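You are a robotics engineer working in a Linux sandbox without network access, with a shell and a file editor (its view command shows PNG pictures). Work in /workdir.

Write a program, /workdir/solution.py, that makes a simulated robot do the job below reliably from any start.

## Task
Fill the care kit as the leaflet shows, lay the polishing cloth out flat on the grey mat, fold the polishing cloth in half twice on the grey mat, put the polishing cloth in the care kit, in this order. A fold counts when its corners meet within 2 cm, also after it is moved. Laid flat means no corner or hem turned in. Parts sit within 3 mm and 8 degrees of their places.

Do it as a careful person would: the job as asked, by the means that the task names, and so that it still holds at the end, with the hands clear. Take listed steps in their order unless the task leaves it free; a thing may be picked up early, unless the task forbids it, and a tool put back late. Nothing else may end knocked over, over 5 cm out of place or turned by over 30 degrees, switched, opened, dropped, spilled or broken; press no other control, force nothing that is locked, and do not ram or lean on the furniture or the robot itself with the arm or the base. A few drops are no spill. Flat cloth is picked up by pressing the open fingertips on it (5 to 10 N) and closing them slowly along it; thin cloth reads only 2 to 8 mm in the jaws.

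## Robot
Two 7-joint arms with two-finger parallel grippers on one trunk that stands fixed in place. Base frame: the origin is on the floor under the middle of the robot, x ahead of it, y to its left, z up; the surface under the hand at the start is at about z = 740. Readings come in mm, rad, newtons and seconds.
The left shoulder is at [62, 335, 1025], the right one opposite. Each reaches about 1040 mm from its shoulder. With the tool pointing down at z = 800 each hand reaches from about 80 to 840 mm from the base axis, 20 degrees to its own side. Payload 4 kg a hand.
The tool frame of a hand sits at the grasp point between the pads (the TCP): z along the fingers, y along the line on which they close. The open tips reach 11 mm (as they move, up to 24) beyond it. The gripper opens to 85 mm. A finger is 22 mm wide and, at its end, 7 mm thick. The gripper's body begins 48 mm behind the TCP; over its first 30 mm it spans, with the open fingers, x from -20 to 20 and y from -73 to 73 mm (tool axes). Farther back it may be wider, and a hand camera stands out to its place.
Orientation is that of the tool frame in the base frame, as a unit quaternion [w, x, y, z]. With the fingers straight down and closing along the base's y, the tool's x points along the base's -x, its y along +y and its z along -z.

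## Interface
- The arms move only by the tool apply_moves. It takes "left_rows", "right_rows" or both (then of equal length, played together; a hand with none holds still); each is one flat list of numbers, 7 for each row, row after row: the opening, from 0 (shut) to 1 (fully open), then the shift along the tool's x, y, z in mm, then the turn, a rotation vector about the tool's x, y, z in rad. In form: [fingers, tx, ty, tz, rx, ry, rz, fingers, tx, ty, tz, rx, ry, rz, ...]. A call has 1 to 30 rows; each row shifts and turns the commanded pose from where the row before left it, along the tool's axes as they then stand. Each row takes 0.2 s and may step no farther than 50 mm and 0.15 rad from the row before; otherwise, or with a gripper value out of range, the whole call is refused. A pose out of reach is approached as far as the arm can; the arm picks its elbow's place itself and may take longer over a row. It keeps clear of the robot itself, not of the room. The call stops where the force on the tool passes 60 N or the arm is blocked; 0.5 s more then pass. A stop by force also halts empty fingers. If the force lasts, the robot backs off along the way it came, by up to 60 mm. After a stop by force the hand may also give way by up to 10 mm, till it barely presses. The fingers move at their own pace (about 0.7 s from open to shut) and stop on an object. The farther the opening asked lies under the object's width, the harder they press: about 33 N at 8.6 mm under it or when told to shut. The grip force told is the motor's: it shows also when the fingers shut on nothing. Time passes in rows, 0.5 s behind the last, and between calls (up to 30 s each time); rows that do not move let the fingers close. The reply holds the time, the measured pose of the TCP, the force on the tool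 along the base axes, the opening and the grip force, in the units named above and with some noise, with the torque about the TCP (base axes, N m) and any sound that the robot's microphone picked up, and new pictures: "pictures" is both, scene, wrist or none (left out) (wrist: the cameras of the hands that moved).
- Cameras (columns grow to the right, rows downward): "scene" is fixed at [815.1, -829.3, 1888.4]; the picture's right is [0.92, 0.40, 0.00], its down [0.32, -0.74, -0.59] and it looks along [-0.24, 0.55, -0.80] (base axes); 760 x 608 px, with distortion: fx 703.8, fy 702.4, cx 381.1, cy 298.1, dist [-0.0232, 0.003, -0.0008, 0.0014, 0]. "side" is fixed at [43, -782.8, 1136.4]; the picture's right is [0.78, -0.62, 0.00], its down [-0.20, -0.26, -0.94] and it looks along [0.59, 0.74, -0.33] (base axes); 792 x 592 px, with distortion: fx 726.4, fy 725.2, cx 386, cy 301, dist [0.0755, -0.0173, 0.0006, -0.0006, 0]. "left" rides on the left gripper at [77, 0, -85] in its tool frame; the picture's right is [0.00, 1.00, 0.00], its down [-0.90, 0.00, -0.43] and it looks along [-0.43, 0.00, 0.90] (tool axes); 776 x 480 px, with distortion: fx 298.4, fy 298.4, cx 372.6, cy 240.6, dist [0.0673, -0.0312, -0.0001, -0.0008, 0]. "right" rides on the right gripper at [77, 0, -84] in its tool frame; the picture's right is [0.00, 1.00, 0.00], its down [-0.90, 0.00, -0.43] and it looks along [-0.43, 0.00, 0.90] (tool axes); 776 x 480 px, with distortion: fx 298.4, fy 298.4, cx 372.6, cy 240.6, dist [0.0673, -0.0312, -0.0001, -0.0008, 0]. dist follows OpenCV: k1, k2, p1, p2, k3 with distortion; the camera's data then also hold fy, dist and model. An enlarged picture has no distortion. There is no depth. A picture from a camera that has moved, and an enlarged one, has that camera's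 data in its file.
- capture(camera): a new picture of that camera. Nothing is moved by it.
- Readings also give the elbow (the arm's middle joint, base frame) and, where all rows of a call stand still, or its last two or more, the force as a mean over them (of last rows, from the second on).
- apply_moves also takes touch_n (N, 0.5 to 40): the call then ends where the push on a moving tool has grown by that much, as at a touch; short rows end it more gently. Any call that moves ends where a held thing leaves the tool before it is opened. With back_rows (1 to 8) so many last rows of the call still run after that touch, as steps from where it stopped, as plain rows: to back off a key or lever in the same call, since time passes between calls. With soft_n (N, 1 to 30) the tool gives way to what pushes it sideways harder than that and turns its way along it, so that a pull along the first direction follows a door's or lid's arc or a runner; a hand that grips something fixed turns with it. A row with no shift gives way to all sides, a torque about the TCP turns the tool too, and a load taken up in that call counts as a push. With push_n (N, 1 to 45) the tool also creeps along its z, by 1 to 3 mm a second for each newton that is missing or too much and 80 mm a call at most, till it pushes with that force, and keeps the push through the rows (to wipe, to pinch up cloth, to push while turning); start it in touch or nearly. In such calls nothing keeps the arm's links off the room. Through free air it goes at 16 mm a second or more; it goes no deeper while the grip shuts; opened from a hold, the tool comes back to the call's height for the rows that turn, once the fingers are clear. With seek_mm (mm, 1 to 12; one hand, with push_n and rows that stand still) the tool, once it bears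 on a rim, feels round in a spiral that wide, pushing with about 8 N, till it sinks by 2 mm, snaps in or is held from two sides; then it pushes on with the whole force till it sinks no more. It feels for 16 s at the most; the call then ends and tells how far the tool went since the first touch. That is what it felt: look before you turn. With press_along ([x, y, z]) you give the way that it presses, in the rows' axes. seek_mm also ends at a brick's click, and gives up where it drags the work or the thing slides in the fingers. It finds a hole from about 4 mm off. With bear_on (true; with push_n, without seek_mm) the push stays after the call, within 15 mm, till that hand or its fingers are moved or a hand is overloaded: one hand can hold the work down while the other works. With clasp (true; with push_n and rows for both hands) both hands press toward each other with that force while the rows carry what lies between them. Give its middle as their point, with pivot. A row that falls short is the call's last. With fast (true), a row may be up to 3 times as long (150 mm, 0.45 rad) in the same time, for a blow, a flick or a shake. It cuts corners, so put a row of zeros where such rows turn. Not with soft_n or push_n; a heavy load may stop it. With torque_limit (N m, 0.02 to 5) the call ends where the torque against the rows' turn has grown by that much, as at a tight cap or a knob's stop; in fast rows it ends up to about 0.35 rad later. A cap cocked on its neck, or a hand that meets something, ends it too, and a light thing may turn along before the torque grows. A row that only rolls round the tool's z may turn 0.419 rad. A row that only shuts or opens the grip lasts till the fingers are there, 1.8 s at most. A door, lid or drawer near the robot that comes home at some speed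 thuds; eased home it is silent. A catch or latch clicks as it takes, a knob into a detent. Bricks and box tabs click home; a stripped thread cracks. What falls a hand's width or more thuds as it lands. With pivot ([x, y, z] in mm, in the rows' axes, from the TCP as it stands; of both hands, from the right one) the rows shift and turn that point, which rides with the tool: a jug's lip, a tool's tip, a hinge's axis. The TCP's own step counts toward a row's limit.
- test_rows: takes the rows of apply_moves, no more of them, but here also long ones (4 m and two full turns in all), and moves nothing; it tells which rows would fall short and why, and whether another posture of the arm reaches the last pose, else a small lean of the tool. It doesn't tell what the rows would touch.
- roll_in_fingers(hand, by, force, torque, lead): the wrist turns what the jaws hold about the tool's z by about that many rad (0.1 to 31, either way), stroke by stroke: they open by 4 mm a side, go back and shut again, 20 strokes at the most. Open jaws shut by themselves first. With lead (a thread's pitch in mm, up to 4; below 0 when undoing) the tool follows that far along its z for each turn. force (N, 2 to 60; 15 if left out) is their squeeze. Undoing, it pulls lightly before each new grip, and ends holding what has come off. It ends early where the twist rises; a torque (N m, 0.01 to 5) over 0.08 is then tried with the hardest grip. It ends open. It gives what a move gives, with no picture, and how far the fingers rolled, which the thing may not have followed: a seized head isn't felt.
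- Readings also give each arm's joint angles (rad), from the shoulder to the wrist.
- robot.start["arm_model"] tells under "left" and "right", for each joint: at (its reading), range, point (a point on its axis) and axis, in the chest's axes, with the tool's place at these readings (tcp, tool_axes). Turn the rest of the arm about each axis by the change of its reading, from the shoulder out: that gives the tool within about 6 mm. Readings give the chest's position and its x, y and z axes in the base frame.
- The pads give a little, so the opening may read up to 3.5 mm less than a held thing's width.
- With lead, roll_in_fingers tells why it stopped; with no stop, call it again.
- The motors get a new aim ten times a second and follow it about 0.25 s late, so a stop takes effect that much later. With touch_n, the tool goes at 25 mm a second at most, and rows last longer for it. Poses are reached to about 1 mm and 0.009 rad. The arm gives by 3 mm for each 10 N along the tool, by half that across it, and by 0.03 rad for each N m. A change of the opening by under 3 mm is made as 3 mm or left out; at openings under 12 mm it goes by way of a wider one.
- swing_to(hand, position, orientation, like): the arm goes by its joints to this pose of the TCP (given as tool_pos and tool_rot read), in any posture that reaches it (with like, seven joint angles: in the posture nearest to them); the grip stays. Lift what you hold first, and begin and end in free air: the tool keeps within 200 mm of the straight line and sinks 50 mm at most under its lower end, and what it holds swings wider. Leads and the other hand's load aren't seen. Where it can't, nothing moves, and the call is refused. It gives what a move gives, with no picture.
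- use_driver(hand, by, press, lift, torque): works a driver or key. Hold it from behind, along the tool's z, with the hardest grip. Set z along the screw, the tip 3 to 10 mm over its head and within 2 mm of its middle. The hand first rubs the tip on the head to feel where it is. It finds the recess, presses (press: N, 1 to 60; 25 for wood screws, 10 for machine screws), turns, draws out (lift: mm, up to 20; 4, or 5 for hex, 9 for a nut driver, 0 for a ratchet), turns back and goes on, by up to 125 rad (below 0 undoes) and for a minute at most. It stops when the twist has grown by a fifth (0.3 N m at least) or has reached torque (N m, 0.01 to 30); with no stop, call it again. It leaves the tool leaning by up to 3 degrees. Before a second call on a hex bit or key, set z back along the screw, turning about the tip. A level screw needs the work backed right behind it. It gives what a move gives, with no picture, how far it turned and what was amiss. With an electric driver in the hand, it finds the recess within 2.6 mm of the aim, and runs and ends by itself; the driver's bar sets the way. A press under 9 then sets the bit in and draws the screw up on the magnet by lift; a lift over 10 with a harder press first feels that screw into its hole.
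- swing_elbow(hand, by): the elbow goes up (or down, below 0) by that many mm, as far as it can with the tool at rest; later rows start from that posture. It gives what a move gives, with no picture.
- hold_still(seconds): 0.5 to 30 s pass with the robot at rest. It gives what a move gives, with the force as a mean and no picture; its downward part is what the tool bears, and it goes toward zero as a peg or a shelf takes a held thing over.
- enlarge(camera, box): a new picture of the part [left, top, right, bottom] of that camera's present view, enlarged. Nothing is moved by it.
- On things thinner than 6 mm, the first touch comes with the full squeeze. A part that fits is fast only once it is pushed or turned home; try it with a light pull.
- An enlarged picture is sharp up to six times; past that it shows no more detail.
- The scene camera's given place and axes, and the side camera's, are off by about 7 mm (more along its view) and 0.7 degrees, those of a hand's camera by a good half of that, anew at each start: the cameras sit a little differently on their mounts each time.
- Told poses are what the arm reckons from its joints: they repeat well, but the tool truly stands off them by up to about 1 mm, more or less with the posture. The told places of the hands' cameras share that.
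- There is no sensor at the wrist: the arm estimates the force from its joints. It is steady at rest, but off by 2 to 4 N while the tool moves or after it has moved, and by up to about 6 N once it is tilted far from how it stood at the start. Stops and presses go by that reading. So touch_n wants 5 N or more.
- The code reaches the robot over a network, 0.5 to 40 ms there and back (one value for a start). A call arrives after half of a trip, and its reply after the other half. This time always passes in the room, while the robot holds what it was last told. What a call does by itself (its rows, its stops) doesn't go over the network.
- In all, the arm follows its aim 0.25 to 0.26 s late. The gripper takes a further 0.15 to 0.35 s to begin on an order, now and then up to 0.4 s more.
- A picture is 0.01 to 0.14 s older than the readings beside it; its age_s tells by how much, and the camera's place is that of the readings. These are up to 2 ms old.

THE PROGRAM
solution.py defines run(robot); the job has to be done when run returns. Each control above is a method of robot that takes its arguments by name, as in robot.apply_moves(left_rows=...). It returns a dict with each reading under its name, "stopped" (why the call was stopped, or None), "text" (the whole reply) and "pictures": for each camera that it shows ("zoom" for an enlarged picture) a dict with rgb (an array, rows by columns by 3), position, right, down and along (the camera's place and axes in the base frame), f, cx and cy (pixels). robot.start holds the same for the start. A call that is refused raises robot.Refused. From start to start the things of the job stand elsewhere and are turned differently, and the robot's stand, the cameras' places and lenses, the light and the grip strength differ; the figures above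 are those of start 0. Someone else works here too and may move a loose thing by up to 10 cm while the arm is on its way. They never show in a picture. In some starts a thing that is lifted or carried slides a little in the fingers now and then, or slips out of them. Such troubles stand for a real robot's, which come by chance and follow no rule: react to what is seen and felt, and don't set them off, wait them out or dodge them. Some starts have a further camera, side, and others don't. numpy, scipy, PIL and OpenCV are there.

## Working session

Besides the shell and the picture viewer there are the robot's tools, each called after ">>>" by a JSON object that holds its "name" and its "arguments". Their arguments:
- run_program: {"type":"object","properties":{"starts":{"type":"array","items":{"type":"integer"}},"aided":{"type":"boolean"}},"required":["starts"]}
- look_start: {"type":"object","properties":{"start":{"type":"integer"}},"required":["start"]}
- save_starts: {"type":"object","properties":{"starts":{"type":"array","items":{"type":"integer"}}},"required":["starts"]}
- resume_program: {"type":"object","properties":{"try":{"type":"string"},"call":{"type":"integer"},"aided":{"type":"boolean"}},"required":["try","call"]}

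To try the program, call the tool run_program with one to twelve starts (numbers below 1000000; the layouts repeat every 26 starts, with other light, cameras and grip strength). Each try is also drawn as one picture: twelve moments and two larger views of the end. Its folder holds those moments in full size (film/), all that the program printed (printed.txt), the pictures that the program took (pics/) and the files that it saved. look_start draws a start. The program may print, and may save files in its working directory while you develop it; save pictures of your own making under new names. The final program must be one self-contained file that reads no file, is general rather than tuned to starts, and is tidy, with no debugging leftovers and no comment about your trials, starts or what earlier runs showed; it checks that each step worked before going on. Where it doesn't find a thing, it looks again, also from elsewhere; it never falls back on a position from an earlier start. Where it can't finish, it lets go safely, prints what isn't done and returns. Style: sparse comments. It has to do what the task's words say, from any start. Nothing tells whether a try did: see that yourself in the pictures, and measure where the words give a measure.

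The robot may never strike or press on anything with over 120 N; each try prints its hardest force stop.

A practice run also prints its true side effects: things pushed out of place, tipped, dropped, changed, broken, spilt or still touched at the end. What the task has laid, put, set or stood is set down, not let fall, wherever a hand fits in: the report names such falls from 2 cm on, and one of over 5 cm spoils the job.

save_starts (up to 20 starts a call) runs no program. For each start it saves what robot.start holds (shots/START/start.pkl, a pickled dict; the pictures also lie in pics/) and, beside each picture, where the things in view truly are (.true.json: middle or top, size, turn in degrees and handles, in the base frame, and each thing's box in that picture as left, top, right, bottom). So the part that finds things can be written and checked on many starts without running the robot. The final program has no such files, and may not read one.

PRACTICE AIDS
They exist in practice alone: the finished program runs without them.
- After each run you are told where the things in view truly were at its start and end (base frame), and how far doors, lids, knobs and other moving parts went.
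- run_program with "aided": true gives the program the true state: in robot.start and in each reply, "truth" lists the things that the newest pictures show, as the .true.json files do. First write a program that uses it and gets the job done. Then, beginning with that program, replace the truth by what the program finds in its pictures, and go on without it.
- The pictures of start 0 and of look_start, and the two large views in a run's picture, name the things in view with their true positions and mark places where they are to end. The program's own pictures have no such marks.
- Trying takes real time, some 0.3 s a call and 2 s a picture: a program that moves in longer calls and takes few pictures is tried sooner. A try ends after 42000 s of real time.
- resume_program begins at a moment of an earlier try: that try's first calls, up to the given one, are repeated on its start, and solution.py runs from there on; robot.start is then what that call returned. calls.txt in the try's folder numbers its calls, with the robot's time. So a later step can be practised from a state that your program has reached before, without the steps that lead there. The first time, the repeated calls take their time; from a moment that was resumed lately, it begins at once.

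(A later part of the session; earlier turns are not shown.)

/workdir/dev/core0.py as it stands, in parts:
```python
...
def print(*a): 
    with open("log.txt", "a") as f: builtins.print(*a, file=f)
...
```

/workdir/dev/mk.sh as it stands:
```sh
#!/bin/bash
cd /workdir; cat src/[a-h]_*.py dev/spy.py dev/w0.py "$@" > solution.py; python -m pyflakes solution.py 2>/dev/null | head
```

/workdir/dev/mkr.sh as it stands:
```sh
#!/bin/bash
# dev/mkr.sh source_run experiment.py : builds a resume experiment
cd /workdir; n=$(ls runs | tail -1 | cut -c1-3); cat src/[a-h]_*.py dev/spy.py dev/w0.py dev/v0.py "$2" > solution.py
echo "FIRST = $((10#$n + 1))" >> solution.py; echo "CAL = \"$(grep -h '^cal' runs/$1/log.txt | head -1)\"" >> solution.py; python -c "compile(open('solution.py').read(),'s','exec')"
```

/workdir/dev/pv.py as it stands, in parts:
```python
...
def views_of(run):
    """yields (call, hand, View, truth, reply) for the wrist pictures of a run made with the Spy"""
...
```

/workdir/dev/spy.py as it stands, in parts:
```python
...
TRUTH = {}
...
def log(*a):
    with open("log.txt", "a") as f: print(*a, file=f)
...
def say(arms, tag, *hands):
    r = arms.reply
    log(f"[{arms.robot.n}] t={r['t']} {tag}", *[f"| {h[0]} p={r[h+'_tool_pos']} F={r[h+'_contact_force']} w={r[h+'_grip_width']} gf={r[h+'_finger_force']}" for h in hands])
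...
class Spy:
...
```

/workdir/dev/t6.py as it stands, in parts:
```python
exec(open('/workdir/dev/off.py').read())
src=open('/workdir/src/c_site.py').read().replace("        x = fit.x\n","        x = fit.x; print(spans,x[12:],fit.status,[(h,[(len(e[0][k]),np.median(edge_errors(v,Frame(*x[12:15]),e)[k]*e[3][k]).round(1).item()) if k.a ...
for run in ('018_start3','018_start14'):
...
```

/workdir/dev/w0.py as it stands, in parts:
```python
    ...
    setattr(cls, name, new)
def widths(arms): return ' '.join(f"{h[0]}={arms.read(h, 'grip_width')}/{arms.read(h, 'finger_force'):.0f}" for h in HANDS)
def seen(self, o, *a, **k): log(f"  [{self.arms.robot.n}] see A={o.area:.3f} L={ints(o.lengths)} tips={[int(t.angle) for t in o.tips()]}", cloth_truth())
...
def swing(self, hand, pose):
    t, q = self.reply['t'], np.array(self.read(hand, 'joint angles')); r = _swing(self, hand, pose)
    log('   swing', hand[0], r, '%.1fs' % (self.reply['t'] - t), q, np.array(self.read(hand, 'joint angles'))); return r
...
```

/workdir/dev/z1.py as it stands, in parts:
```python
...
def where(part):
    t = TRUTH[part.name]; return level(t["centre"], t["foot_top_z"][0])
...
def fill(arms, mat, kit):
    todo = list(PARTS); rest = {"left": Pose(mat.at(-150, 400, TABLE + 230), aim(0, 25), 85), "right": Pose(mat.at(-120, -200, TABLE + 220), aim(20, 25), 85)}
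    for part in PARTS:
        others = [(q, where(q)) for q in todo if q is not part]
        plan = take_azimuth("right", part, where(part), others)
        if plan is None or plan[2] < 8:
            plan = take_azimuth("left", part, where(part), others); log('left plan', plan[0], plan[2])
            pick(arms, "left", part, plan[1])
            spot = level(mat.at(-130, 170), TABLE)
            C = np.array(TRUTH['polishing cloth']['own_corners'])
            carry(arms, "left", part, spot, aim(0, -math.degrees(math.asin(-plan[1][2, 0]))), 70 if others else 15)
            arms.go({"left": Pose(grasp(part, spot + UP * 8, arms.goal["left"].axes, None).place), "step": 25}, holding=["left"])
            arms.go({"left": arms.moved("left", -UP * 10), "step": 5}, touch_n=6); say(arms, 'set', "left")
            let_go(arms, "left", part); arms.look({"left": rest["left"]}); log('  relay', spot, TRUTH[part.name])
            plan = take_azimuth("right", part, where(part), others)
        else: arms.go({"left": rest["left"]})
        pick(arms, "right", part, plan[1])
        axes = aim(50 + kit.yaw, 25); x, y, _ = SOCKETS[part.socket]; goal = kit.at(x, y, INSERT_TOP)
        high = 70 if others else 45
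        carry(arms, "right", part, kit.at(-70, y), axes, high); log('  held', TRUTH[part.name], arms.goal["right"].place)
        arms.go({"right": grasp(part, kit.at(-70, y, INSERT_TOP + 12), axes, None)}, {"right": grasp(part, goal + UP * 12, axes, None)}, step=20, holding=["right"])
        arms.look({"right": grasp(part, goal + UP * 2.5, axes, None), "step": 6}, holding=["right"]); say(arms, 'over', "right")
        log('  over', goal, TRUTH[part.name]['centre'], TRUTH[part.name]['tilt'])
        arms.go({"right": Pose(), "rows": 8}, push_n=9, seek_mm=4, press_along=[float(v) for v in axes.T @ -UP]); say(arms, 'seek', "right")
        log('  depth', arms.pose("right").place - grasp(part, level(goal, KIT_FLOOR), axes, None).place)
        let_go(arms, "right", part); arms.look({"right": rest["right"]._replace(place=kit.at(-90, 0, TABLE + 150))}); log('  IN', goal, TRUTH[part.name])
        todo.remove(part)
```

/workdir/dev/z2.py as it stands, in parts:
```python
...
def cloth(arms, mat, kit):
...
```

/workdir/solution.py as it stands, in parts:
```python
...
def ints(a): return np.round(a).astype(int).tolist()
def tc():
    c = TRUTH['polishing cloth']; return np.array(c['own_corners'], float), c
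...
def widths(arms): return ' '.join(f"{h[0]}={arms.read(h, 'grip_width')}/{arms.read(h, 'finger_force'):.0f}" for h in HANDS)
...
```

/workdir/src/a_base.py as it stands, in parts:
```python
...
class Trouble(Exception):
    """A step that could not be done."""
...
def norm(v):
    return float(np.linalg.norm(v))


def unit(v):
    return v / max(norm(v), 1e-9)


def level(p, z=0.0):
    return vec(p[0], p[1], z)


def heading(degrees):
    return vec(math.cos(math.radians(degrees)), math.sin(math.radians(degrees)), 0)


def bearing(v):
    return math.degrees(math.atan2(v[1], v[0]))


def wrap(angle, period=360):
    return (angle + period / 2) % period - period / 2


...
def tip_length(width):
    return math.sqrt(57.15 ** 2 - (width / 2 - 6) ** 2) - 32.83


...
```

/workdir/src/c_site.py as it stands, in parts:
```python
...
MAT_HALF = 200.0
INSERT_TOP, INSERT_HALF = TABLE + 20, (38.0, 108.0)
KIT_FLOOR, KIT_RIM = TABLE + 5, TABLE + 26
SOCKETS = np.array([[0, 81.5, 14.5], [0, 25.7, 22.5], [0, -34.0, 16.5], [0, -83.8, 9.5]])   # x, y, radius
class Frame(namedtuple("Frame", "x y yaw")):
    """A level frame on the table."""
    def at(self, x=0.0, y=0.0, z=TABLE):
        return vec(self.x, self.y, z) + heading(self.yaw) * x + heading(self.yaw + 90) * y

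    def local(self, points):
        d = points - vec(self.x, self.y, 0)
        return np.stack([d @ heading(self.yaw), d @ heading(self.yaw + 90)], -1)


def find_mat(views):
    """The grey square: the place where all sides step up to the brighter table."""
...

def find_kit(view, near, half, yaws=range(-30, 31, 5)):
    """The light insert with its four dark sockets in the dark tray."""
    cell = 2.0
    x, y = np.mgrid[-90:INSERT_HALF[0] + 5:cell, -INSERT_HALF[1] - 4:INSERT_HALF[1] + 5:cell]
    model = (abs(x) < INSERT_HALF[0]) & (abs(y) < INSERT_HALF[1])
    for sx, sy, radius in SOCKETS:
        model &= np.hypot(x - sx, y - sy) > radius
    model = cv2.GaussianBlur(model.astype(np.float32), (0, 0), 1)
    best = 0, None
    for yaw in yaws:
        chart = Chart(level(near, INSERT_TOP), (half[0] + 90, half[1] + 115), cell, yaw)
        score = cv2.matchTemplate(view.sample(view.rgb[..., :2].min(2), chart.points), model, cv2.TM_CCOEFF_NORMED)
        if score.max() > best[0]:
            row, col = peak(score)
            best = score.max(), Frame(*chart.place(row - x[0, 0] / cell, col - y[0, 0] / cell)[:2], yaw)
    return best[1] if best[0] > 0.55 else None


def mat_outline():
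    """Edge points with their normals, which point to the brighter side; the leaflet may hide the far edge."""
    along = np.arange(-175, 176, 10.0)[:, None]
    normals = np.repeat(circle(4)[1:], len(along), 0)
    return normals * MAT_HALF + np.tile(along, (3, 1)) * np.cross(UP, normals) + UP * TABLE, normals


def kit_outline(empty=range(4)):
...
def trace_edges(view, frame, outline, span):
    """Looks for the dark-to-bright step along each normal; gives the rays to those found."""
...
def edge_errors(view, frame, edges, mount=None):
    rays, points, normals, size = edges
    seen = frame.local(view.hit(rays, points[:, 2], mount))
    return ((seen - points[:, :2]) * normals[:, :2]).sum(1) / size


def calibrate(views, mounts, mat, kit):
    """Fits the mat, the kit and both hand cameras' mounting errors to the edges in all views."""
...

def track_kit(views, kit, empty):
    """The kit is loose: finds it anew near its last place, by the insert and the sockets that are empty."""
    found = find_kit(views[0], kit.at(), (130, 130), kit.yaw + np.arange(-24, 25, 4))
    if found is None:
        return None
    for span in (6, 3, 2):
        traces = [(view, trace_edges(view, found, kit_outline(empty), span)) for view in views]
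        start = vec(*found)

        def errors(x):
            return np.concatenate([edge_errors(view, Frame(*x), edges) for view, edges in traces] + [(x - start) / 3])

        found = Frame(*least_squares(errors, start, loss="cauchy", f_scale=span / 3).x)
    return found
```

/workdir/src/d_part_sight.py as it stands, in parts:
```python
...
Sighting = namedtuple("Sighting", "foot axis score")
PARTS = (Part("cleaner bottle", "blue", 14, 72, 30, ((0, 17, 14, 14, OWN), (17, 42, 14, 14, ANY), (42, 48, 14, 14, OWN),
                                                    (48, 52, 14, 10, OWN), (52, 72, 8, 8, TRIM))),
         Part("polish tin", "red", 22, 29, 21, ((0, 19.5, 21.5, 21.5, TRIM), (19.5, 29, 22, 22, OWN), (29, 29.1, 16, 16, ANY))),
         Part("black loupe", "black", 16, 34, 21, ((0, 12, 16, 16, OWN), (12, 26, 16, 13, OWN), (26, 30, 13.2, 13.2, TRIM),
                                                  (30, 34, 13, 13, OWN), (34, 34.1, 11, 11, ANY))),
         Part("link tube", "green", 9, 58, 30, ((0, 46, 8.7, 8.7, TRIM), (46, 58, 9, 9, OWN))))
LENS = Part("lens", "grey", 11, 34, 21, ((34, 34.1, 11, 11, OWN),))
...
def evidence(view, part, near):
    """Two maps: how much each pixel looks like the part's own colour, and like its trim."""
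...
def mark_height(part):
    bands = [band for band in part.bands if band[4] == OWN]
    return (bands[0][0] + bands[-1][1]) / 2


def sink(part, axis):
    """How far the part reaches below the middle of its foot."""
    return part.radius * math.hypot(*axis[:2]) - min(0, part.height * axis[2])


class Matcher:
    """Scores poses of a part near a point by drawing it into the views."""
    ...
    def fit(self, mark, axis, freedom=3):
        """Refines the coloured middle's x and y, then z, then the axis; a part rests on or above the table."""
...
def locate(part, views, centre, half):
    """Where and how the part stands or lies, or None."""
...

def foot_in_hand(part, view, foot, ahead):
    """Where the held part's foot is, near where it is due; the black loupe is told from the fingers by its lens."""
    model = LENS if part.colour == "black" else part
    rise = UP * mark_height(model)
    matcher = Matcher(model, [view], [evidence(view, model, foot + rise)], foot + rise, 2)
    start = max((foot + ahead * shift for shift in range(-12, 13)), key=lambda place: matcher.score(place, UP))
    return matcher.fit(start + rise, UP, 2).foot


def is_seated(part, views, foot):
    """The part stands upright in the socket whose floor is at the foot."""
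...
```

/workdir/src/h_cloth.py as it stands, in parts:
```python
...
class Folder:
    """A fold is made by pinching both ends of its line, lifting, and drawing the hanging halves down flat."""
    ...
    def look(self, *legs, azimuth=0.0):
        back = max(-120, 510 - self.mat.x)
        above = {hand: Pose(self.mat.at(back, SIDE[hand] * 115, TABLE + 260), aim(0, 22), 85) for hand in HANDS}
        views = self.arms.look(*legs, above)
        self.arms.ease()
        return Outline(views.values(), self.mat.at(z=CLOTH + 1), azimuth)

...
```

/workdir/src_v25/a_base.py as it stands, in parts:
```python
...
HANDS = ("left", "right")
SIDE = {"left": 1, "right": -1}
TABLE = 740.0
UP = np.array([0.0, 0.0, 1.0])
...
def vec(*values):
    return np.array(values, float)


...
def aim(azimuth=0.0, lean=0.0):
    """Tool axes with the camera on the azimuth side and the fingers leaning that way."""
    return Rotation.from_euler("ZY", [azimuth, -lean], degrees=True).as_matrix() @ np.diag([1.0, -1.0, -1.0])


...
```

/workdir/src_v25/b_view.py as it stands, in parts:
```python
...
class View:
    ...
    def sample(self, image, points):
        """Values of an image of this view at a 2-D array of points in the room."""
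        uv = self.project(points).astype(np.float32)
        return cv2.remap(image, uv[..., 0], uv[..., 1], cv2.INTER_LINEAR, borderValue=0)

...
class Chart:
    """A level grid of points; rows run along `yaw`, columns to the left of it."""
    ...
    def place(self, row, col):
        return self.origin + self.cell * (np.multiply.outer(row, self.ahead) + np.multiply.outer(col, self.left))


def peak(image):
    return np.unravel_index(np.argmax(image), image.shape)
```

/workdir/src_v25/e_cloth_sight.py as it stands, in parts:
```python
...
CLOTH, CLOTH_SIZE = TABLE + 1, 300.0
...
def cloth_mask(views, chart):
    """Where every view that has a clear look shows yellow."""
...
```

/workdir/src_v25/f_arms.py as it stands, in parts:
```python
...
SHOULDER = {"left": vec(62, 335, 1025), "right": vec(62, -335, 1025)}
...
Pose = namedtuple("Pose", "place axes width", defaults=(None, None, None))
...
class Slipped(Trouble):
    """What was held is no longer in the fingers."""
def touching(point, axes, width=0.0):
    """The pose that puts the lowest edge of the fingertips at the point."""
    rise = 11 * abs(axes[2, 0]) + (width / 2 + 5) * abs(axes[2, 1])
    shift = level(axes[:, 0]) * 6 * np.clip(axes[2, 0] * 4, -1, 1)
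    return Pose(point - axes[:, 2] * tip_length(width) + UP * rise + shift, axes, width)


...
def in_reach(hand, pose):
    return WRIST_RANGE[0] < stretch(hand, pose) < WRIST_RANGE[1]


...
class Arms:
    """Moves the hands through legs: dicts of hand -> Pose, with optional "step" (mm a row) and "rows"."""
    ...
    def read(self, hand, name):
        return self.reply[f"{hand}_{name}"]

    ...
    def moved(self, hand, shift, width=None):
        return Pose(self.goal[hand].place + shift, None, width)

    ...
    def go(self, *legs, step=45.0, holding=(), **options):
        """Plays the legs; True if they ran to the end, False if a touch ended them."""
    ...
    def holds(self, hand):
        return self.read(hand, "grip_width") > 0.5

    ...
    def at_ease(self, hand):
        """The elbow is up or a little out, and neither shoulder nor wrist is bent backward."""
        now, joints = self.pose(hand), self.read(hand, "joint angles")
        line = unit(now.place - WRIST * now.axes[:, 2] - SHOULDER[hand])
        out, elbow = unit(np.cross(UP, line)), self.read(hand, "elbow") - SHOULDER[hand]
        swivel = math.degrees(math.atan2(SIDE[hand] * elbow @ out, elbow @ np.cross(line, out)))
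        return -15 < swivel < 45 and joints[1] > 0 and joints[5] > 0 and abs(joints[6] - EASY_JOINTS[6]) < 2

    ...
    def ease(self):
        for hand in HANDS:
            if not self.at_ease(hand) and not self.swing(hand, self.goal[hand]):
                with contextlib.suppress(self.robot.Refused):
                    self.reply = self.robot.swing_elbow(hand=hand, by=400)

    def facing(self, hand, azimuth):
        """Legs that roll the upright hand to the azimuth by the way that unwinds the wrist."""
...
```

```bash
cd /workdir; python - <<'E'
s=open('src/c_site.py').read()
old=s[s.index("def find_kit"):s.index("def mat_outline")]
new='''def find_kit(view, near, half, yaws=range(-30, 31, 5), empty=range(4)):
    """The light insert with its dark, empty sockets in the dark tray."""
    cell = 2.0
    x, y = np.mgrid[-90:INSERT_HALF[0] + 25:cell, -INSERT_HALF[1] - 24:INSERT_HALF[1] + 25:cell]
    model = np.float32((abs(x) < INSERT_HALF[0]) & (abs(y) < INSERT_HALF[1]))
    model[(x > INSERT_HALF[0] + 6) | (abs(y) > INSERT_HALF[1] + 6)] = 0.7
    for i, (sx, sy, radius) in enumerate(SOCKETS):
        model[np.hypot(x - sx, y - sy) < radius] = 0 if i in empty else 0.4
    model = cv2.GaussianBlur(model, (0, 0), 1)
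    layers, best = np.dstack([view.rgb[..., :2].min(2), view.clear]), (0, None)
    for yaw in yaws:
        chart = Chart(level(near, INSERT_TOP), (half[0] + 90, half[1] + 132), cell, yaw)
        tone, clear = np.moveaxis(view.sample(layers, chart.points), 2, 0)
        tone = np.where(clear > 0.99, tone, np.float32(0.7 * layers[..., 0].mean()))
        score = cv2.matchTemplate(tone + np.float32(np.indices(tone.shape).sum(0) % 2), model, cv2.TM_CCOEFF_NORMED)
        if score.max() > best[0]:
            row, col = peak(score)
            best = score.max(), Frame(*chart.place(row - x[0, 0] / cell, col - y[0, 0] / cell)[:2], yaw)
    return best[1] if best[0] > 0.55 else None


'''
s=s.replace(old,new)
old=s[s.index("def track_kit"):]
new='''def fit_kit(views, guess, empty):
    """The kit's frame near the guess, or None if the insert's edge and the empty sockets are not there."""
    outline, kit = kit_outline(empty), guess
    for span in (7, 3, 2):
        traces = [(view, trace_edges(view, kit, outline, span)) for view in views]

        def errors(x):
            return np.concatenate([edge_errors(view, Frame(*x), edges) for view, edges in traces] + [(x - guess) / 4])

        kit = Frame(*least_squares(errors, vec(*kit), loss="cauchy", f_scale=span / 3).x)
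    found = np.concatenate([edges[2] for _, edges in traces])
    across = abs(outline[1][:, 1]) > 0.5
    return kit if len(found) > 20 and (abs(found[:, 1]) > 0.5).sum() >= 0.4 * across.sum() else None


def track_kit(views, kit, empty):
    """The kit is loose, so it is sought anew if it is not where it was."""
    found = fit_kit(views, kit, empty) if len(empty) else None
    for view in views:
        if found is None:
            guess = find_kit(view, kit.at(), (130, 130), kit.yaw + np.arange(-24, 25, 4), empty)
            found = guess and fit_kit(views, guess, empty)
    return found


'''
s=s.replace(old,new); open('src/c_site.py','w').write(s)
E
python dev/p4.py | sort -k2,2 -k3,3 | cut -c1-100 | grep -v "z=7[56]"
cat > dev/p5.py <<'E'
import sys,time; sys.path.insert(0,'/workdir/dev')
from p2 import *
np.set_printoptions(precision=1,suppress=True)
for run in sorted(glob.glob('runs/018_*'))+sorted(glob.glob('runs/024_*')):
    first=True; out=run[-7:]
    for n,h,v,T,r in views_of(run):
        if h!='right': continue
        K=T['care kit']; a=K['yaw']+90; kt=Frame(*(vec(*K['centre'])+heading(a)*112)[:2],a)
        if first and n>0:
            k=find_kit(v,vec(700,-300,0),(250,250)); out+=f" first {None if k is None else vec(*k)-vec(*kt)}"; first=False
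        tcp=vec(*r['right_tool_pos'])
        if '018' in run and norm(tcp-kt.at(-90,0,890))<15:
            inn=[i for i,p in enumerate(PARTS) if norm(level(T[p.name]['centre'])-kt.at(0,SOCKETS[i,1],0))<3]
            k=track_kit([v],Frame(kt.x+30,kt.y-40,3),[i for i in range(4) if i not in inn])
            out+=f"\n    in {inn} {None if k is None else vec(*k)-vec(*kt)} "+str([int(is_seated(p,[v],kt.at(0,SOCKETS[i,1],KIT_FLOOR))) for i,p in enumerate(PARTS)])
        if '024' in run and not first: break
    print(out)
E
python dev/p5.py
```

```text
_start5 bla z=809 [0.4 2.4 0. ] kit [-0.5  2.3  0. ] 0.2
_start6 bla z=809 [-0.7  1.5  0. ] kit [-0.3  0.9  0. ] 0.1
_start2 bla z=810 [0.2 1.7 0. ] kit [0.2 1.5 0. ] 0.3
_start3 bla z=812 [-0.   1.3  0. ] kit [-0.5  0.7  0. ] 0.2
_start5 blu z=806 [0.  1.3 0. ] kit [-0.7  1.8  0. ] 0.2
_start6 blu z=809 [-0.9  0.1  0. ] kit [-0.5  0.8  0. ] 0.2
_start2 blu z=811 [0.3 0.5 0. ] kit [-0.3  0.8  0. ] 0.2
_start3 blu z=811 [-0.2 -0.9  0. ] kit [-0.4  0.4  0. ] 0.2
_start2 gre z=782 [-0.8  1.   0. ] kit [-0.3  1.2  0. ] 0.2
_start6 gre z=786 [-1.7  0.6  0. ] kit [-0.5  0.7  0. ] 0.2
_start3 gre z=791 [ 0.2 -0.2  0. ] kit [-0.7 -0.1  0. ] 0.1
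_start3 red z=804 [ 0.3 -0.5  0. ] kit [-0.2  0.2  0. ] 0.2
_start6 red z=806 [-0.9  0.3  0. ] kit [-0.4  0.5  0. ] 0.1
_start5 red z=812 [0.2 1.1 0. ] kit [-0.8  1.3  0. ] 0.2
_start0 first [-3.  0.  0.]Traceback (most recent call last):
  File "/workdir/dev/p5.py", line 8, in <module>
    K=T['care kit']; a=K['yaw']+90; kt=Frame(*(vec(*K['centre'])+heading(a)*112)[:2],a)
      ~^^^^^^^^^^^^
KeyError: 'care kit'
```

```bash
cd /workdir; sed -i "s/        if h!='right': continue/        if h!='right' or 'care kit' not in T: continue/" dev/p5.py; python dev/p5.py
```

```text
_start0 first [-3.  0.  0.]
_start1 first [-1. -2.  0.]
start11 first [-1.  0.  0.]
start14 first [-1.  0.  0.]
start19 first [-1.  0.  0.]
_start2 first [-1.  0.  0.]
    in [0] [-0.5 -0.1 -0.2] [1, 0, 1, 0]
    in [0] [0.3 1.6 0.3] [1, 0, 1, 0]
    in [0, 2] [-0.5  1.   0.3] [1, 0, 1, 0]
    in [0, 2, 3] [-0.4  0.7 -0. ] [1, 0, 1, 1]
_start3 first [-1.  0.  0.]
    in [0] [ 0.3 -0.5 -0.2] [1, 0, 1, 0]
    in [0] [-0.7  0.7  0.6] [1, 1, 1, 0]
    in [0, 2] [-0.6  0.1  0.1] [1, 1, 0, 0]
    in [0, 2, 3] [-0.3  0.4  0.5] [1, 1, 0, 1]
_start5 first [-1.  0.  0.]
    in [0] [-0.8  1.3 -0.1] [1, 0, 1, 0]
    in [0, 1] [-0.7  2.4  0.2] [0, 1, 1, 0]
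    in [0, 1] [ 0.2  1.8 -0.2] [1, 1, 1, 0]
_start6 first [-1.  0.  0.]
    in [0] [-0.   0.7 -0.1] [1, 0, 1, 0]
    in [0, 1] [ 0.3  0.5 -0. ] [1, 1, 1, 0]
    in [0, 1, 2] [-0.3  0.7 -0.1] [1, 1, 1, 0]
    in [0, 1, 2, 3] [-0.2  0.6 -0.1] [1, 1, 1, 1]
_start7 first [1. 0. 0.]
tart156 first [-1.  0.  0.]
tart157 first [-1.  0.  0.]
tart158 first [-1.  0.  0.]
tart159 first [ 1. -2.  0.]
tart160 first [-1.  2.  0.]
tart161 first [-1.  0.  0.]
tart162 first [-1. -2.  0.]
tart164 first [1. 0. 0.]
tart167 first [-1.  0.  0.]
tart171 first [1. 0. 0.]
tart175 first [-1.  0.  0.]
tart178 first [1. 0. 0.]
```

```bash
cd /workdir; python - <<'E'
s=open('src/d_part_sight.py').read()
old=s[s.index("def foot_in_hand"):]
new='''def telltale(part):
    """What shows of a part among dark fingers or sockets: all above the insert, and of the black loupe its lens."""
    depth = INSERT_TOP - KIT_FLOOR
    bands = [(max(band[0], depth), *band[1:]) for band in part.bands if band[1] > depth]
    return LENS if part.colour == "black" else part._replace(bands=bands)


def foot_in_hand(part, view, foot, ahead):
    """Where the held part's foot is, near where it is due."""
    model = telltale(part)
    rise = UP * mark_height(model)
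    matcher = Matcher(model, [view], [evidence(view, model, foot + rise)], foot + rise, 2)
    start = max((foot + ahead * shift for shift in range(-12, 13)), key=lambda place: matcher.score(place, UP))
    return matcher.fit(start + rise, UP, 2).foot


def is_seated(part, views, foot):
    """The part stands upright in the socket whose floor is at the foot."""
    model = telltale(part)
    mark = foot + UP * mark_height(model)
    found = Matcher(model, views, [evidence(view, model, mark) for view in views], mark, 2).fit(mark, UP)
    is_seated.last = found.foot - foot, round(found.score, 2)
    return found.score > (0.1 if model is LENS else 0.4) and norm(level(found.foot - foot)) < 4.5 and abs(found.foot[2] - foot[2]) < 6


'''
s=s.replace(old,new); open('src/d_part_sight.py','w').write(s)
E
cat > src/g_parts.py <<'E'
# ---------------------------------------------------------------- filling the kit

Grip = namedtuple("Grip", "hand azimuth lean room")

INSERTING = 50, 25              # azimuth and lean of the right hand at the sockets
RIGHTING_LEAN = 55              # a toppled part is taken at this lean and turned by a right angle


def upright(seen):
    return seen.axis[2] > 0.7


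def grasp(part, seen, axes):
    """The open hand round the part."""
    width = 2 * part.radius
    if abs(seen.axis[2]) > 0.7:
        base = seen.foot if upright(seen) else seen.foot + seen.axis * part.height
        return Pose(base + UP * part.grip - axes[:, 2] * (tip_length(width) - 1), axes, width + 16)
    point = seen.foot + seen.axis * min(part.grip, part.height / 2 + 2) - UP * min(part.radius - 2.5, 10)
    return touching(point, axes, width)._replace(width=width + 16)


def room(pose, obstacles):
    """The hand's least level distance from upright cylinders (x, y, top, radius) that reach up to it."""
    tip, half = tip_length(pose.width), pose.width / 2
    points = [(x, s * (half + y), tip - z) for x in (-12, 12) for s in (1, -1) for y, z in ((0, 0), (9, 0), (10, 20), (18, 40), (28, 62))]
    points += [(x, y, z) for x, z, wide in ((-22, -48, 45), (22, -48, 45), (60, -75, 25), (102, -80, 25), (-45, -80, 35), (-75, -110, 30))
               for y in (-wide, 0, wide)]
    points = pose.place + np.array(points) @ pose.axes.T
    gaps = np.linalg.norm(points[:, None, :2] - obstacles[:, :2], axis=2) - obstacles[:, 3]
    return float(np.min(gaps, where=points[:, 2:] < obstacles[:, 2] + 6, initial=99))


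class Packer:
    """Only the right hand reaches the sockets; what is too far for it, the left hand brings nearer."""

    def __init__(self, arms, mat, kit, views):
        self.arms, self.mat, self.kit = arms, mat, kit
        self.seated = []
        self.seen = {part: locate(part, views, mat.at(50, 370), (290, 220)) for part in PARTS}
        self.note_cloth(views)

    def note_cloth(self, views):
        chart = Chart(self.mat.at(z=CLOTH + 6), (260, 360), 2.0)
        self.cloth = chart.points[::4, ::4][cloth_mask(views, chart)[::4, ::4] > 0]

    def socket(self, part, z=KIT_FLOOR):
        return self.kit.at(*SOCKETS[PARTS.index(part), :2], z)

    def empty(self):
        return [i for i, part in enumerate(PARTS) if part not in self.seated]

    def obstacles(self, but):
        rim = [(x, y) for x in (-262, 40) for y in range(-105, 106, 15)] + [(x, y) for y in (-112, 112) for x in range(-260, 41, 15)]
        rows = [[*self.kit.at(x, y, KIT_RIM), 2] for x, y in rim]
        for part, seen in self.seen.items():
            if seen and part is not but:
                for share in (0.25, 0.75):
                    middle = seen.foot + seen.axis * part.height * share
                    rows.append([*middle[:2], seen.foot[2] + sink(part, -seen.axis), part.radius])
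        return np.array(rows)

    def rest(self, hand):
        place = self.mat.at(-150, 0) if hand == "right" else self.mat.at(-170, 0)
        return {hand: Pose(vec(max(place[0], 450), 570 if hand == "left" else -290, TABLE + 250), aim(0, 22), 85)}

    def risen(self, hand, height=135):
        place = self.arms.goal[hand].place
        return {hand: Pose(level(place, max(place[2], TABLE + height)))}

    def call(self, hand):
        """Clears the table's middle for one hand."""
        other = HANDS[hand == "left"]
        if norm(self.arms.goal[other].place - self.rest(other)[other].place) > 10:
            self.arms.go(self.risen(other), self.rest(other))
        self.arms.ease()

    # Looking

    def search(self, part):
        """Looks over the whole table, from other places each time."""
        arms, mat = self.arms, self.mat
        for back, height in ((-130, 300), (-40, 330), (-170, 230)):
            views = []
            for y, azimuth in ((0, 0), (130, 15), (-110, -15)):
                views += arms.look({hand: self.risen(hand, 200)[hand] for hand in HANDS}, {
                    hand: Pose(level(vec(max(470, mat.x + back), mat.y + SIDE[hand] * 210 + 30 + y), TABLE + height), aim(azimuth, 25), 85)
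                    for hand in HANDS}).values()
            self.note_cloth(views)
            found = [locate(part, views, mat.at(x, y), half) for x, y, half in ((50, 380, (290, 210)), (-30, 0, (210, 200)), (-20, -330, (220, 160)))]
            self.seen[part] = max(filter(None, found), key=lambda seen: seen.score, default=None)
            if self.seen[part]:
                return
        raise Trouble(f"the {part.name} is not to be seen")

    def viewpoints(self, hand, point, azimuth, lean):
        """Two poses from which the point is seen near and aslant."""
        axes, ahead, aside = aim(azimuth, lean), heading(azimuth), heading(azimuth + 90)
        aside = aside * np.sign(aside @ vec(-1, 0.5, 0))
        return [Pose(level(point, TABLE + 125) + shift, axes, 85) for shift in (-ahead * 160, aside * 70 - ahead * 85)]

    def inspect(self, part, grip):
        """Finds the part and its neighbours anew from close by."""
        hand, point = grip.hand, self.seen[part].foot
        self.call(hand)
        views = [self.arms.look(self.risen(hand), {hand: pose})[hand] for pose in self.viewpoints(hand, point, grip.azimuth, np.clip(grip.lean, 20, 44))]
        self.seen[part] = locate(part, views, point, (130, 130))
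        for other, seen in self.seen.items():
            if other is not part and other not in self.seated:
                found = locate(other, views, point, (130, 130))
                self.seen[other] = found if found and found.score > 0.6 else seen

    def check_sockets(self, parts):
        arms, kit = self.arms, self.kit
        self.call("right")
        views = [arms.look(self.risen("right"), {"right": Pose(kit.at(-125, y, TABLE + 150), aim(kit.yaw + 20, 25), 85)})["right"] for y in (-70, 20)]
        self.kit = track_kit(views, kit, [i for i, part in enumerate(PARTS) if part not in parts]) or kit
        self.seated = [part for part in parts if is_seated(part, views, self.socket(part))]
        self.seen.update({part: Sighting(self.socket(part), UP, 1.0) for part in parts})

    # Planning

    def choose_grip(self, part, seen, hands=HANDS, leans=None):
        """The hand and attitude that leave room round the part, and best serve what comes next."""
        obstacles, options = self.obstacles(part), []
        for hand in hands:
            radial = bearing(seen.foot - SHOULDER[hand])
            around = radial + np.arange(-100, 101, 10)
            if upright(seen):
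                attitudes = [(azimuth, lean) for lean in leans or {"left": (20, 32, 44), "right": INSERTING[1:]}[hand] for azimuth in around]
            elif seen.axis[2] < -0.7:
                attitudes = [(azimuth, RIGHTING_LEAN) for azimuth in around]
            else:
                footward = bearing(-seen.axis)
                attitudes = [(footward, RIGHTING_LEAN)] + [(footward + flip, lean) for flip in (0, 180) for lean in (25, 10, -10)]
            for azimuth, lean in attitudes:
                pose, askew = grasp(part, seen, aim(azimuth, lean)), abs(wrap(azimuth - radial))
                poses = [pose, pose._replace(place=pose.place + UP * 90), *self.viewpoints(hand, seen.foot, azimuth, np.clip(lean, 20, 44))]
                if askew < 105 and all(in_reach(hand, pose) for pose in poses):
                    gap = room(pose, obstacles)
                    useful = hand == "right" if upright(seen) else lean == RIGHTING_LEAN
                    merit = min(gap, 22) + 4 * min(gap - 6, 0) + 16 * useful - 0.05 * askew - 0.15 * abs(lean - 25) * upright(seen)
                    options.append((merit, Grip(hand, wrap(azimuth), lean, gap)))
        return max(options, default=(0, None))[1]

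    def free_spot(self, part, grip, seen):
        """A bare place that both hands reach; gives the part's pose there and the hand's axes."""
        hand, others = grip.hand, self.obstacles(part)
        spots = [self.mat.at(x, y) for x in range(-185, -20, 20) for y in range(90, 340, 20)]

        def merit(spot):
            bare = min(np.linalg.norm(self.cloth[:, :2] - spot[:2], axis=1).min(initial=200),
                       (np.linalg.norm(others[:, :2] - spot[:2], axis=1) - others[:, 3]).min() - 25) - part.radius
            y = self.mat.local(spot)[1] - MAT_HALF
            return min(bare, 45) + 3 * min(bare - 15, 0) + 8 * (y > 0) - 15 * (abs(y) < part.radius + 4) - 0.05 * abs(spot[0] - 530)

        best = -np.inf, None
        for spot in sorted(spots, key=merit, reverse=True):
            standing = Sighting(spot, UP, 1.0)
            onward = self.choose_grip(part, standing, ["right"])
            across = bearing(spot - SHOULDER[hand]) - SIDE[hand] * 85
            if upright(seen):
                end = self.choose_grip(part, standing, [hand], [grip.lean])
                axes = end and aim(end.azimuth, end.lean)
            elif grip.lean == RIGHTING_LEAN:
                axes = aim(across, RIGHTING_LEAN - 90)
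            else:
                axes = aim(across + 180 * (seen.axis @ heading(grip.azimuth) > 0), grip.lean)
            if not onward or axes is None:
                continue
            spin = axes @ aim(grip.azimuth, grip.lean).T
            axis, held = spin @ seen.axis, grasp(part, seen, aim(grip.azimuth, grip.lean))
            foot = spot + UP * sink(part, axis) - level(axis) * part.height / 2
            pose = Pose(foot + spin @ (held.place - seen.foot), axes, held.width)
            gap = min(onward.room, room(pose, others))
            if in_reach(hand, pose) and gap > best[0]:
                best = gap, (Sighting(foot, axis, 1.0), pose)
            if best[0] > 12:
                break
        if best[1] is None:
            raise Trouble(f"there is no free place for the {part.name}")
        return best[1]

    # Handling

    def take(self, part, grip):
        arms, hand, width = self.arms, grip.hand, 2 * part.radius
        pose = grasp(part, self.seen[part], aim(grip.azimuth, grip.lean))
        arms.go({hand: pose._replace(place=level(pose.place, TABLE + 125))}, {hand: pose._replace(place=pose.place + UP * 45), "step": 25},
                {hand: pose, "step": 14}, {hand: Pose()}, {hand: Pose(width=width + 3)}, {hand: Pose(width=width - 7 - 3 * (part.colour == "black")), "rows": 2},
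                {hand: Pose(), "rows": 2})
        if not self.grips(hand, part):
            raise Slipped(f"the {part.name} was missed")

    def grips(self, hand, part):
        return self.arms.read(hand, "finger_force") > 4 and abs(self.arms.read(hand, "grip_width") - 2 * part.radius + 2) < 6

    def carry(self, part, hand, *poses, clear=0.0):
        """Legs that lift the part just over all that is in the way and take it to above the poses."""
        now, base = self.arms.goal[hand], self.seen[part].foot[2] - sink(part, self.seen[part].axis)
        track = np.linspace(now.place[:2], poses[-1].place[:2], 40)
        things = np.vstack([self.obstacles(part), np.c_[self.cloth[:, :2], np.tile((TABLE + 32, 0), (len(self.cloth), 1))]])
        gaps = np.linalg.norm(things[:, None, :2] - track, axis=2).min(1) - things[:, 3]
        top = things[gaps < part.radius + 40, 2].max(initial=max(base, TABLE + clear)) + 10
        z = now.place[2] - base + max(top, base + 10, TABLE + clear)
        return [{hand: Pose(level(now.place, z)), "step": 18}] + [{hand: Pose(level(pose.place, z), pose.axes)} for pose in poses]

    def move(self, part, hand, *legs, **options):
        self.seen[part] = self.seen[part]._replace(foot=level(self.arms.goal[hand].place, self.seen[part].foot[2]))
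        return self.arms.go(*legs, step=30, holding=[hand], **options)

    def let_go(self, part, hand):
        arms = self.arms
        arms.go({hand: Pose(width=2 * part.radius + 9), "rows": 2}, {hand: Pose(), "rows": 2}, {hand: arms.moved(hand, UP * 36), "step": 14},
                {hand: Pose(level(arms.goal[hand].place, TABLE + 135))})

    def set_down(self, part, hand, place):
        self.move(part, hand, {hand: Pose(place + UP * 14), "step": 20})
        self.move(part, hand, {hand: Pose(place - UP * 4), "step": 6}, touch_n=6)
        self.let_go(part, hand)

    def shift(self, part, grip):
        """Brings the part to a free place, and rights it on the way if the grip allows."""
        hand, seen = grip.hand, self.seen[part]
        goal, pose = self.free_spot(part, grip, seen)
        self.take(part, grip)
        here, azimuth = self.arms.goal[hand].place, bearing(np.cross(UP, pose.axes[:, 1]))
        turns = [Pose(here, aim(grip.azimuth, 15)), Pose(pose.place, aim(azimuth, 15))] * (grip.lean == RIGHTING_LEAN)
        self.move(part, hand, *self.carry(part, hand, *turns, pose, clear=50 * bool(turns)))
        self.set_down(part, hand, pose.place)
        self.seen[part] = goal

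    def insert(self, part, grip):
        arms, hand, seen = self.arms, "right", self.seen[part]
        standing = Sighting(np.zeros(3), UP, 1.0)
        self.take(part, grip)
        for attempt in range(3):
            kit, axes = self.kit, aim(self.kit.yaw + INSERTING[0], INSERTING[1])
            reach = grasp(part, standing, axes).place
            before = self.socket(part, INSERT_TOP + 22) - heading(kit.yaw) * 70
            legs = self.carry(part, hand, Pose(before + reach, axes)) if attempt == 0 else []
            self.move(part, hand, *legs, {hand: Pose(before + reach, axes), "step": 20})
            view = arms.look({hand: Pose()}, holding=[hand])[hand]
            self.kit = track_kit([view], kit, self.empty()) or kit
            if norm(self.kit.at() - kit.at()) < 15:
                break
        due = arms.pose(hand).place - reach
        reach = reach + due - foot_in_hand(part, view, due, unit(level(axes[:, 0])))
        self.move(part, hand, {hand: Pose(self.socket(part, INSERT_TOP + 22) + reach), "step": 24}, {hand: Pose(self.socket(part, INSERT_TOP + 12) + reach)})
        self.move(part, hand, {hand: Pose(self.socket(part, KIT_FLOOR - 3) + reach), "step": 5}, touch_n=8)

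        def depth():
            return INSERT_TOP + reach[2] - arms.pose(hand).place[2]

        self.note(f"inhand {reach - grasp(part, standing, axes).place} depth {depth():.1f}")
        press = {"push_n": 10, "press_along": (axes.T @ -UP).tolist()}
        if depth() < 4:
            self.move(part, hand, {hand: Pose(), "rows": 8}, seek_mm=5, **press)
        elif depth() < 13:
            self.move(part, hand, {hand: Pose(), "rows": 5}, **press)
        if depth() < 4:
            floor = self.kit.at(-120, 0, KIT_FLOOR)
            self.move(part, hand, {hand: arms.moved(hand, UP * 25), "step": 12}, {hand: Pose(level(floor, INSERT_TOP + 22) + reach)})
            self.set_down(part, hand, floor + reach)
            self.seen[part] = seen._replace(foot=floor)
        else:
            self.let_go(part, hand)
            self.check_sockets(self.seated + [part])

    def advance(self, part):
        if self.seen[part] is None or not self.choose_grip(part, self.seen[part]):
            self.search(part)
        before = self.seen[part]
        grip = self.choose_grip(part, before)
        if grip is None:
            raise Trouble(f"the {part.name} is out of reach")
        self.inspect(part, grip)
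        seen = self.seen[part]
        again = seen and self.choose_grip(part, seen)
        if again and again.hand == grip.hand and norm(seen.foot - before.foot) < 30:
            (self.insert if upright(seen) and again.hand == "right" else self.shift)(part, again)

    def release(self):
        """After a mishap: lowers what is still held until it bears on something, and opens the hands."""
        arms = self.arms
        for hand in HANDS:
            if arms.read(hand, "finger_force") > 4 and arms.holds(hand):
                arms.go({hand: Pose(level(arms.goal[hand].place, TABLE + 25)), "step": 6}, touch_n=6)
            if arms.goal[hand].width < 85:
                arms.go({hand: Pose(width=min(85, arms.pose(hand).width + 14)), "rows": 4}, {**self.risen(hand), "step": 20})

    def fill(self):
        for _ in range(40):
            part = next((part for part in PARTS if part not in self.seated), None)
            if part is None:
                return
            try:
                self.advance(part)
            except (Slipped, Blocked):
                self.release()
        raise Trouble(f"the {part.name} would not go into its socket")

    def note(self, tag):
        pass


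E
cat > src/i_run.py <<'E'
# ---------------------------------------------------------------- the job

def survey(arms):
    """Finds the mat and the kit and calibrates the hand cameras on them; gives both and the views taken."""
    for x, y, z in ((520, 230, 330), (580, 150, 380), (480, 320, 300), (600, 280, 400)):
        high = {hand: Pose(vec(x, SIDE[hand] * y, TABLE + z), aim(0, 28), 85) for hand in HANDS}
        for hand in HANDS:
            if not arms.at_ease(hand) and not arms.swing(hand, high[hand]):
                arms.go({hand: Pose(level(arms.goal[hand].place, TABLE + 320))}, *arms.facing(hand, 0))
        views = arms.look(high)
        mat, kit = find_mat(list(views.values())), find_kit(views["right"], vec(700, -300, 0), (250, 250))
        if mat is None or kit is None:
            continue
        views = list(views.items())
        for azimuth, y in ((-60, 40), (60, -20)):
            views += arms.look({"right": Pose(kit.at(-110, y, TABLE + 150), aim(azimuth, 25)),
                                "left": Pose(mat.at(-110, 200 + azimuth, TABLE + 230), aim(-azimuth, 25))}).items()
        mat, kit, error = calibrate(views, arms.mounts, mat, kit)
        if error < 0.8:
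            return mat, kit, [view for _, view in views]
    raise Trouble("the mat and the kit are not to be seen")


E
sed -n '/^def survey/,/return mat, kit/p' dev/w0.py | head -3; grep -h "^cal" runs/018_start*/log.txt | cut -c200-420 | head -12
```

```text
def survey(arms):
    high = {h: Pose(vec(520, SIDE[h] * 230, TABLE + 330), aim(0, 28), 85) for h in HANDS}
    for h in HANDS:
t64(-0.17093848669576275)) 0.1364865514336236 {'left': array([-1.2,  2.6, -1.8,  0.7,  2. ,  0.8]), 'right': array([-2.5,  3.3, -2. ,  0.7,  0.6,  1.1])} [615.0, -60.0, 740.0]
t64(-0.013743932380361736)) 0.14711809440113977 {'left': array([-2.1, -0. ,  2.4,  0. ,  3.1,  1. ]), 'right': array([ 0.1,  1.3,  2.7, -1.4,  0.1, -0.3])} [715.0, -10.0, 740.0]
t64(-0.23330396144009483)) 0.1364367726055824 {'left': array([ 1.3,  0.8,  4.5, -0.4,  1. ,  1. ]), 'right': array([-0.4, -0.7, -4.1,  1.8, -0.3, -1.1])} [665.0, 40.0, 740.0]
4(-0.31076425718393974)) 0.10965949252639844 {'left': array([ 3.6, -6. , -1.5, -2.1,  2. ,  1.2]), 'right': array([ 5. , -1.2, -7.3, -0.6, -0.6,  2.4])} [565.0, 90.0, 740.0]
t64(0.08174917522714342)) 0.10366539451295588 {'left': array([-0.3,  0.4, -1.6, -0.5, -0.7,  1.4]), 'right': array([-0.5, -1.2, -3.6, -0.8,  1.9, -0.7])} [665.0, 90.0, 740.0]
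at64(0.12128298843803516)) 0.09900637709650091 {'left': array([-2.8, -0.1, -6.1,  0.9,  0.5, -1.6]), 'right': array([ -1.5,   0.1, -12. ,  -3. ,   1. ,   0.6])} [665.0, -10.0, 740.0]
t64(0.1512860353411518)) 0.10351674489661744 {'left': array([ 0.7, 13.4,  2. ,  5.1,  2. , -1. ]), 'right': array([ -2.9,   2.9, -12.1,   0. ,  -1.1,  -1.5])} [715.0, -10.0, 740.0]
t64(-0.030870043478038123)) 0.10987313285020256 {'left': array([ 3.3,  0.4, -1.8,  0.2,  0.2, -1.1]), 'right': array([ 1.4, -0. ,  6.8, -1.6,  1.2,  2.1])} [615.0, 40.0, 740.0]
64(-0.025824634153729202)) 0.14759917673757214 {'left': array([-1.8, -2.6,  3.8, -0.1,  1.5,  0.9]), 'right': array([ -0.4,   4.1, -10.1,  -0.2,   2.2,   1.7])} [615.0, -10.0, 740.0]
64(0.12194125983301421)) 0.10941772470993591 {'left': array([ 2. ,  1.8,  7.8, -1.5, -1.1, -1.7]), 'right': array([-1.3,  0.1,  2. , -2.7,  2.6,  1.8])} [565.0, -60.0, 740.0]
```

```bash
cd /workdir; python - <<'E'
s=open('src/i_run.py').read()
s=s.replace("if not arms.at_ease(hand) and not arms.swing(hand, high[hand]):","if not arms.swing(hand, high[hand]):")
s=s.replace("for azimuth, y in ((-60, 40), (60, -20)):","for azimuth, y, z in ((-60, 40, 230), (60, -20, 150)):").replace('mat.at(-110, 200 + azimuth, TABLE + 230)','mat.at(-110, 200 + azimuth, TABLE + z)')
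open('src/i_run.py','w').write(s)
E
cat > dev/w0.py <<'E'
_survey = survey
def survey(arms):
    mat, kit, views = _survey(arms); log('cal', ints(mat), TRUTH['grey mat_top']['top'], arms.mounts); return mat, kit, views
def note(self, tag):
    log('   ', tag, widths(self.arms), ints(tc()[0]))
Folder.note = note
Packer.note = lambda self, tag: log('   ', tag)
def part_truth(part):
    t = TRUTH.get(part.name)
    return t and (vec(*t['centre']), t['tilt'])
def seen_line(part, s):
    t = part_truth(part)
    if s is None or t is None: return f"{part.colour} seen={s is not None} true={t}"
    return f"{part.colour} at {ints(s.foot)} err={s.foot + s.axis * part.height / 2 - t[0]} tilt={math.degrees(math.acos(np.clip(s.axis[2], -1, 1))):.0f}/{t[1]} s={s.score:.2f}"
def ptrace(name, after=None):
    old = getattr(Packer, name)
    def new(self, *a, **k):
        if after is None: log(f"[{self.arms.robot.n}] t={self.arms.reply['t']} {name}", *[x.colour if isinstance(x, Part) else f"{x.hand[0]} az={x.azimuth:.0f} lean={x.lean} room={x.room:.0f}" for x in a if isinstance(x, (Part, Grip))])
        r = old(self, *a, **k)
        if after: after(self, r, *a, **k)
        return r
    setattr(Packer, name, new)
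for name in ('search', 'shift', 'insert', 'release'): ptrace(name)
ptrace('__init__', lambda self, r, *a: [log('  survey', seen_line(p, s)) for p, s in self.seen.items()])
for name in ('inspect', 'search'): ptrace(name, lambda self, r, part, *a: log(f'  [{self.arms.robot.n}] saw', seen_line(part, self.seen[part])))
ptrace('take', lambda self, r, part, grip: log('   took', widths(self.arms), part_truth(part)))
_is_seated = is_seated
def is_seated(part, views, foot):
    r = _is_seated(part, views, foot); t = part_truth(part); log('   seated', part.colour, r, *is_seated.last, 'true', t[0] - foot - UP * part.height / 2, t[1]); return r
E
cat > dev/w2.py <<'E'
def run(robot):
    robot = Spy(robot); arms = Arms(robot); mat, kit, views = survey(arms)
    try:
        Packer(arms, mat, kit, views).fill(); log('DONE', arms.reply['t'])
    except Trouble as e:
        log('TROUBLE', repr(e)); say(arms, 'trouble', *HANDS); arms.go({h: Pose() for h in HANDS}, pictures='both')
E
sed -i 's/src\/\[a-h\]_/src\/[a-i]_/' dev/mk.sh dev/mkr.sh; dev/mk.sh dev/w2.py; cat dev/fake.py dev/t8.py | head -70
```

```text
"""Kinematic stand-in for the robot, to catch plain bugs before a run."""
import sys,os,pickle,numpy as np
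from scipy.spatial.transform import Rotation as R
sys.path.insert(0,'/workdir/dev')
class Fake:
    class Refused(Exception): pass
    def __init__(s,start):
        s.start=start; s.r=dict(start); s.rows=0; s.calls=0; s.script=[]
    def apply_moves(s,left_rows=None,right_rows=None,**k):
        r=dict(s.r); s.calls+=1
        if left_rows and right_rows: assert len(left_rows)==len(right_rows)
        for h,rows in(('left',left_rows),('right',right_rows)):
            if not rows: continue
            rows=np.array(rows).reshape(-1,7); assert 1<=len(rows)<=30 and np.isfinite(rows).all(); n=len(rows)
            p=np.array(r[h+'_tool_pos']); q=r[h+'_tool_rot']; A=R.from_quat([*q[1:],q[0]])
            for w in rows:
                assert np.linalg.norm(w[1:4])<=50 and np.linalg.norm(w[4:])<=.15
                p=p+A.apply(w[1:4]); A=A*R.from_rotvec(w[4:])
            q=A.as_quat(); r[h+'_tool_pos']=p.tolist(); r[h+'_tool_rot']=[q[3],*q[:3]]; r[h+'_grip_width']=max(2.4,w[0]*85)
        r['t']=round(r['t']+n*.2+.5,1); r['stopped']=None; r['text']=''; r['pictures']={}
        if k.get('pictures'): r['pictures']=s.script.pop(0) if s.script else s.last
        if r['pictures']: s.last=r['pictures']
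        s.r=r; return r
    def swing_to(s,hand,position,orientation,like):
        r=dict(s.r); r[hand+'_tool_pos']=position; r[hand+'_tool_rot']=orientation; r['text']=''; r['pictures']={}; s.r=r; return r
# dry run with made-up outlines: catches plain bugs and reach trouble
import sys,os; sys.path.insert(0,'/workdir/dev')
from fake import Fake
from truth import start
import inspect
os.makedirs('/tmp/start0',exist_ok=True); os.chdir('/tmp/start0'); open('log.txt','w')
exec(''.join(open('/workdir/src/'+f).read() for f in sorted(os.listdir('/workdir/src')) if f[0]<'i'))
SHAPE=[None]
def cloth_mask(views,chart):
    fr,hx,hy=SHAPE[0]; x,y=np.moveaxis(fr.local(chart.points),-1,0); return np.uint8((abs(x)<hx)&(abs(y)<hy))
class F(Fake):
    def apply_moves(s,**k):
        for h in HANDS:
            rows=k.get(h+'_rows')
            if not rows: continue
            p=np.array(s.r[h+'_tool_pos']); q=s.r[h+'_tool_rot']; A=Rotation.from_quat([*q[1:],q[0]]); L=[]
            for w in np.reshape(rows,(-1,7)):
                p=p+A.apply(w[1:4]); A=A*Rotation.from_rotvec(w[4:]); L.append(stretch(h,Pose(p,A.as_matrix())))
            if max(L)>712 or min(L)<280: print('   reach',h,int(min(L)),int(max(L)),[f.function for f in inspect.stack()[2:5]])
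        k.pop('pictures',None); return Fake.apply_moves(s,**k)
Arms.look=lambda self,*legs,free=True,**o:(self.go(*legs,**o),{h:None for h in HANDS})[1]
Arms.ease=lambda self:None
for mx,my in ((565,-60),(565,90),(715,-10),(715,40),(665,90),(615,-60)):
    print(mx,my); rb=F(start(0)); arms=Arms(rb); mat=Frame(mx,my,0); kit=Frame(mx+92,my-322,0); f=Folder(arms,mat,kit)
    SHAPE[0]=(Frame(mx-10,my,0),145,145); cloth=f.look(); f.tug(cloth,1); f.look(); f.tug(cloth,-1); f.look(); f.untuck(cloth,0,0)
    SHAPE[0]=(Frame(mx-50+22,np.clip(70,my-5,my+120)-60,20),150,75); strip=f.fold_once(cloth,shift=3.5)
    SHAPE[0]=(Frame(np.clip(590,mx-85,mx-20),np.clip(20,my-85,my+85),45),75,75); sq=f.fold_twice(strip,bare=9); sq=f.square_up(sq); print('  ',np.round(f.excess(sq)[3:]),round(sq.azimuth))
    SHAPE[0]=(Frame(*kit.at(-150)[:2],0),75,75); f.stow(sq); print('  t',rb.r['t'])
```

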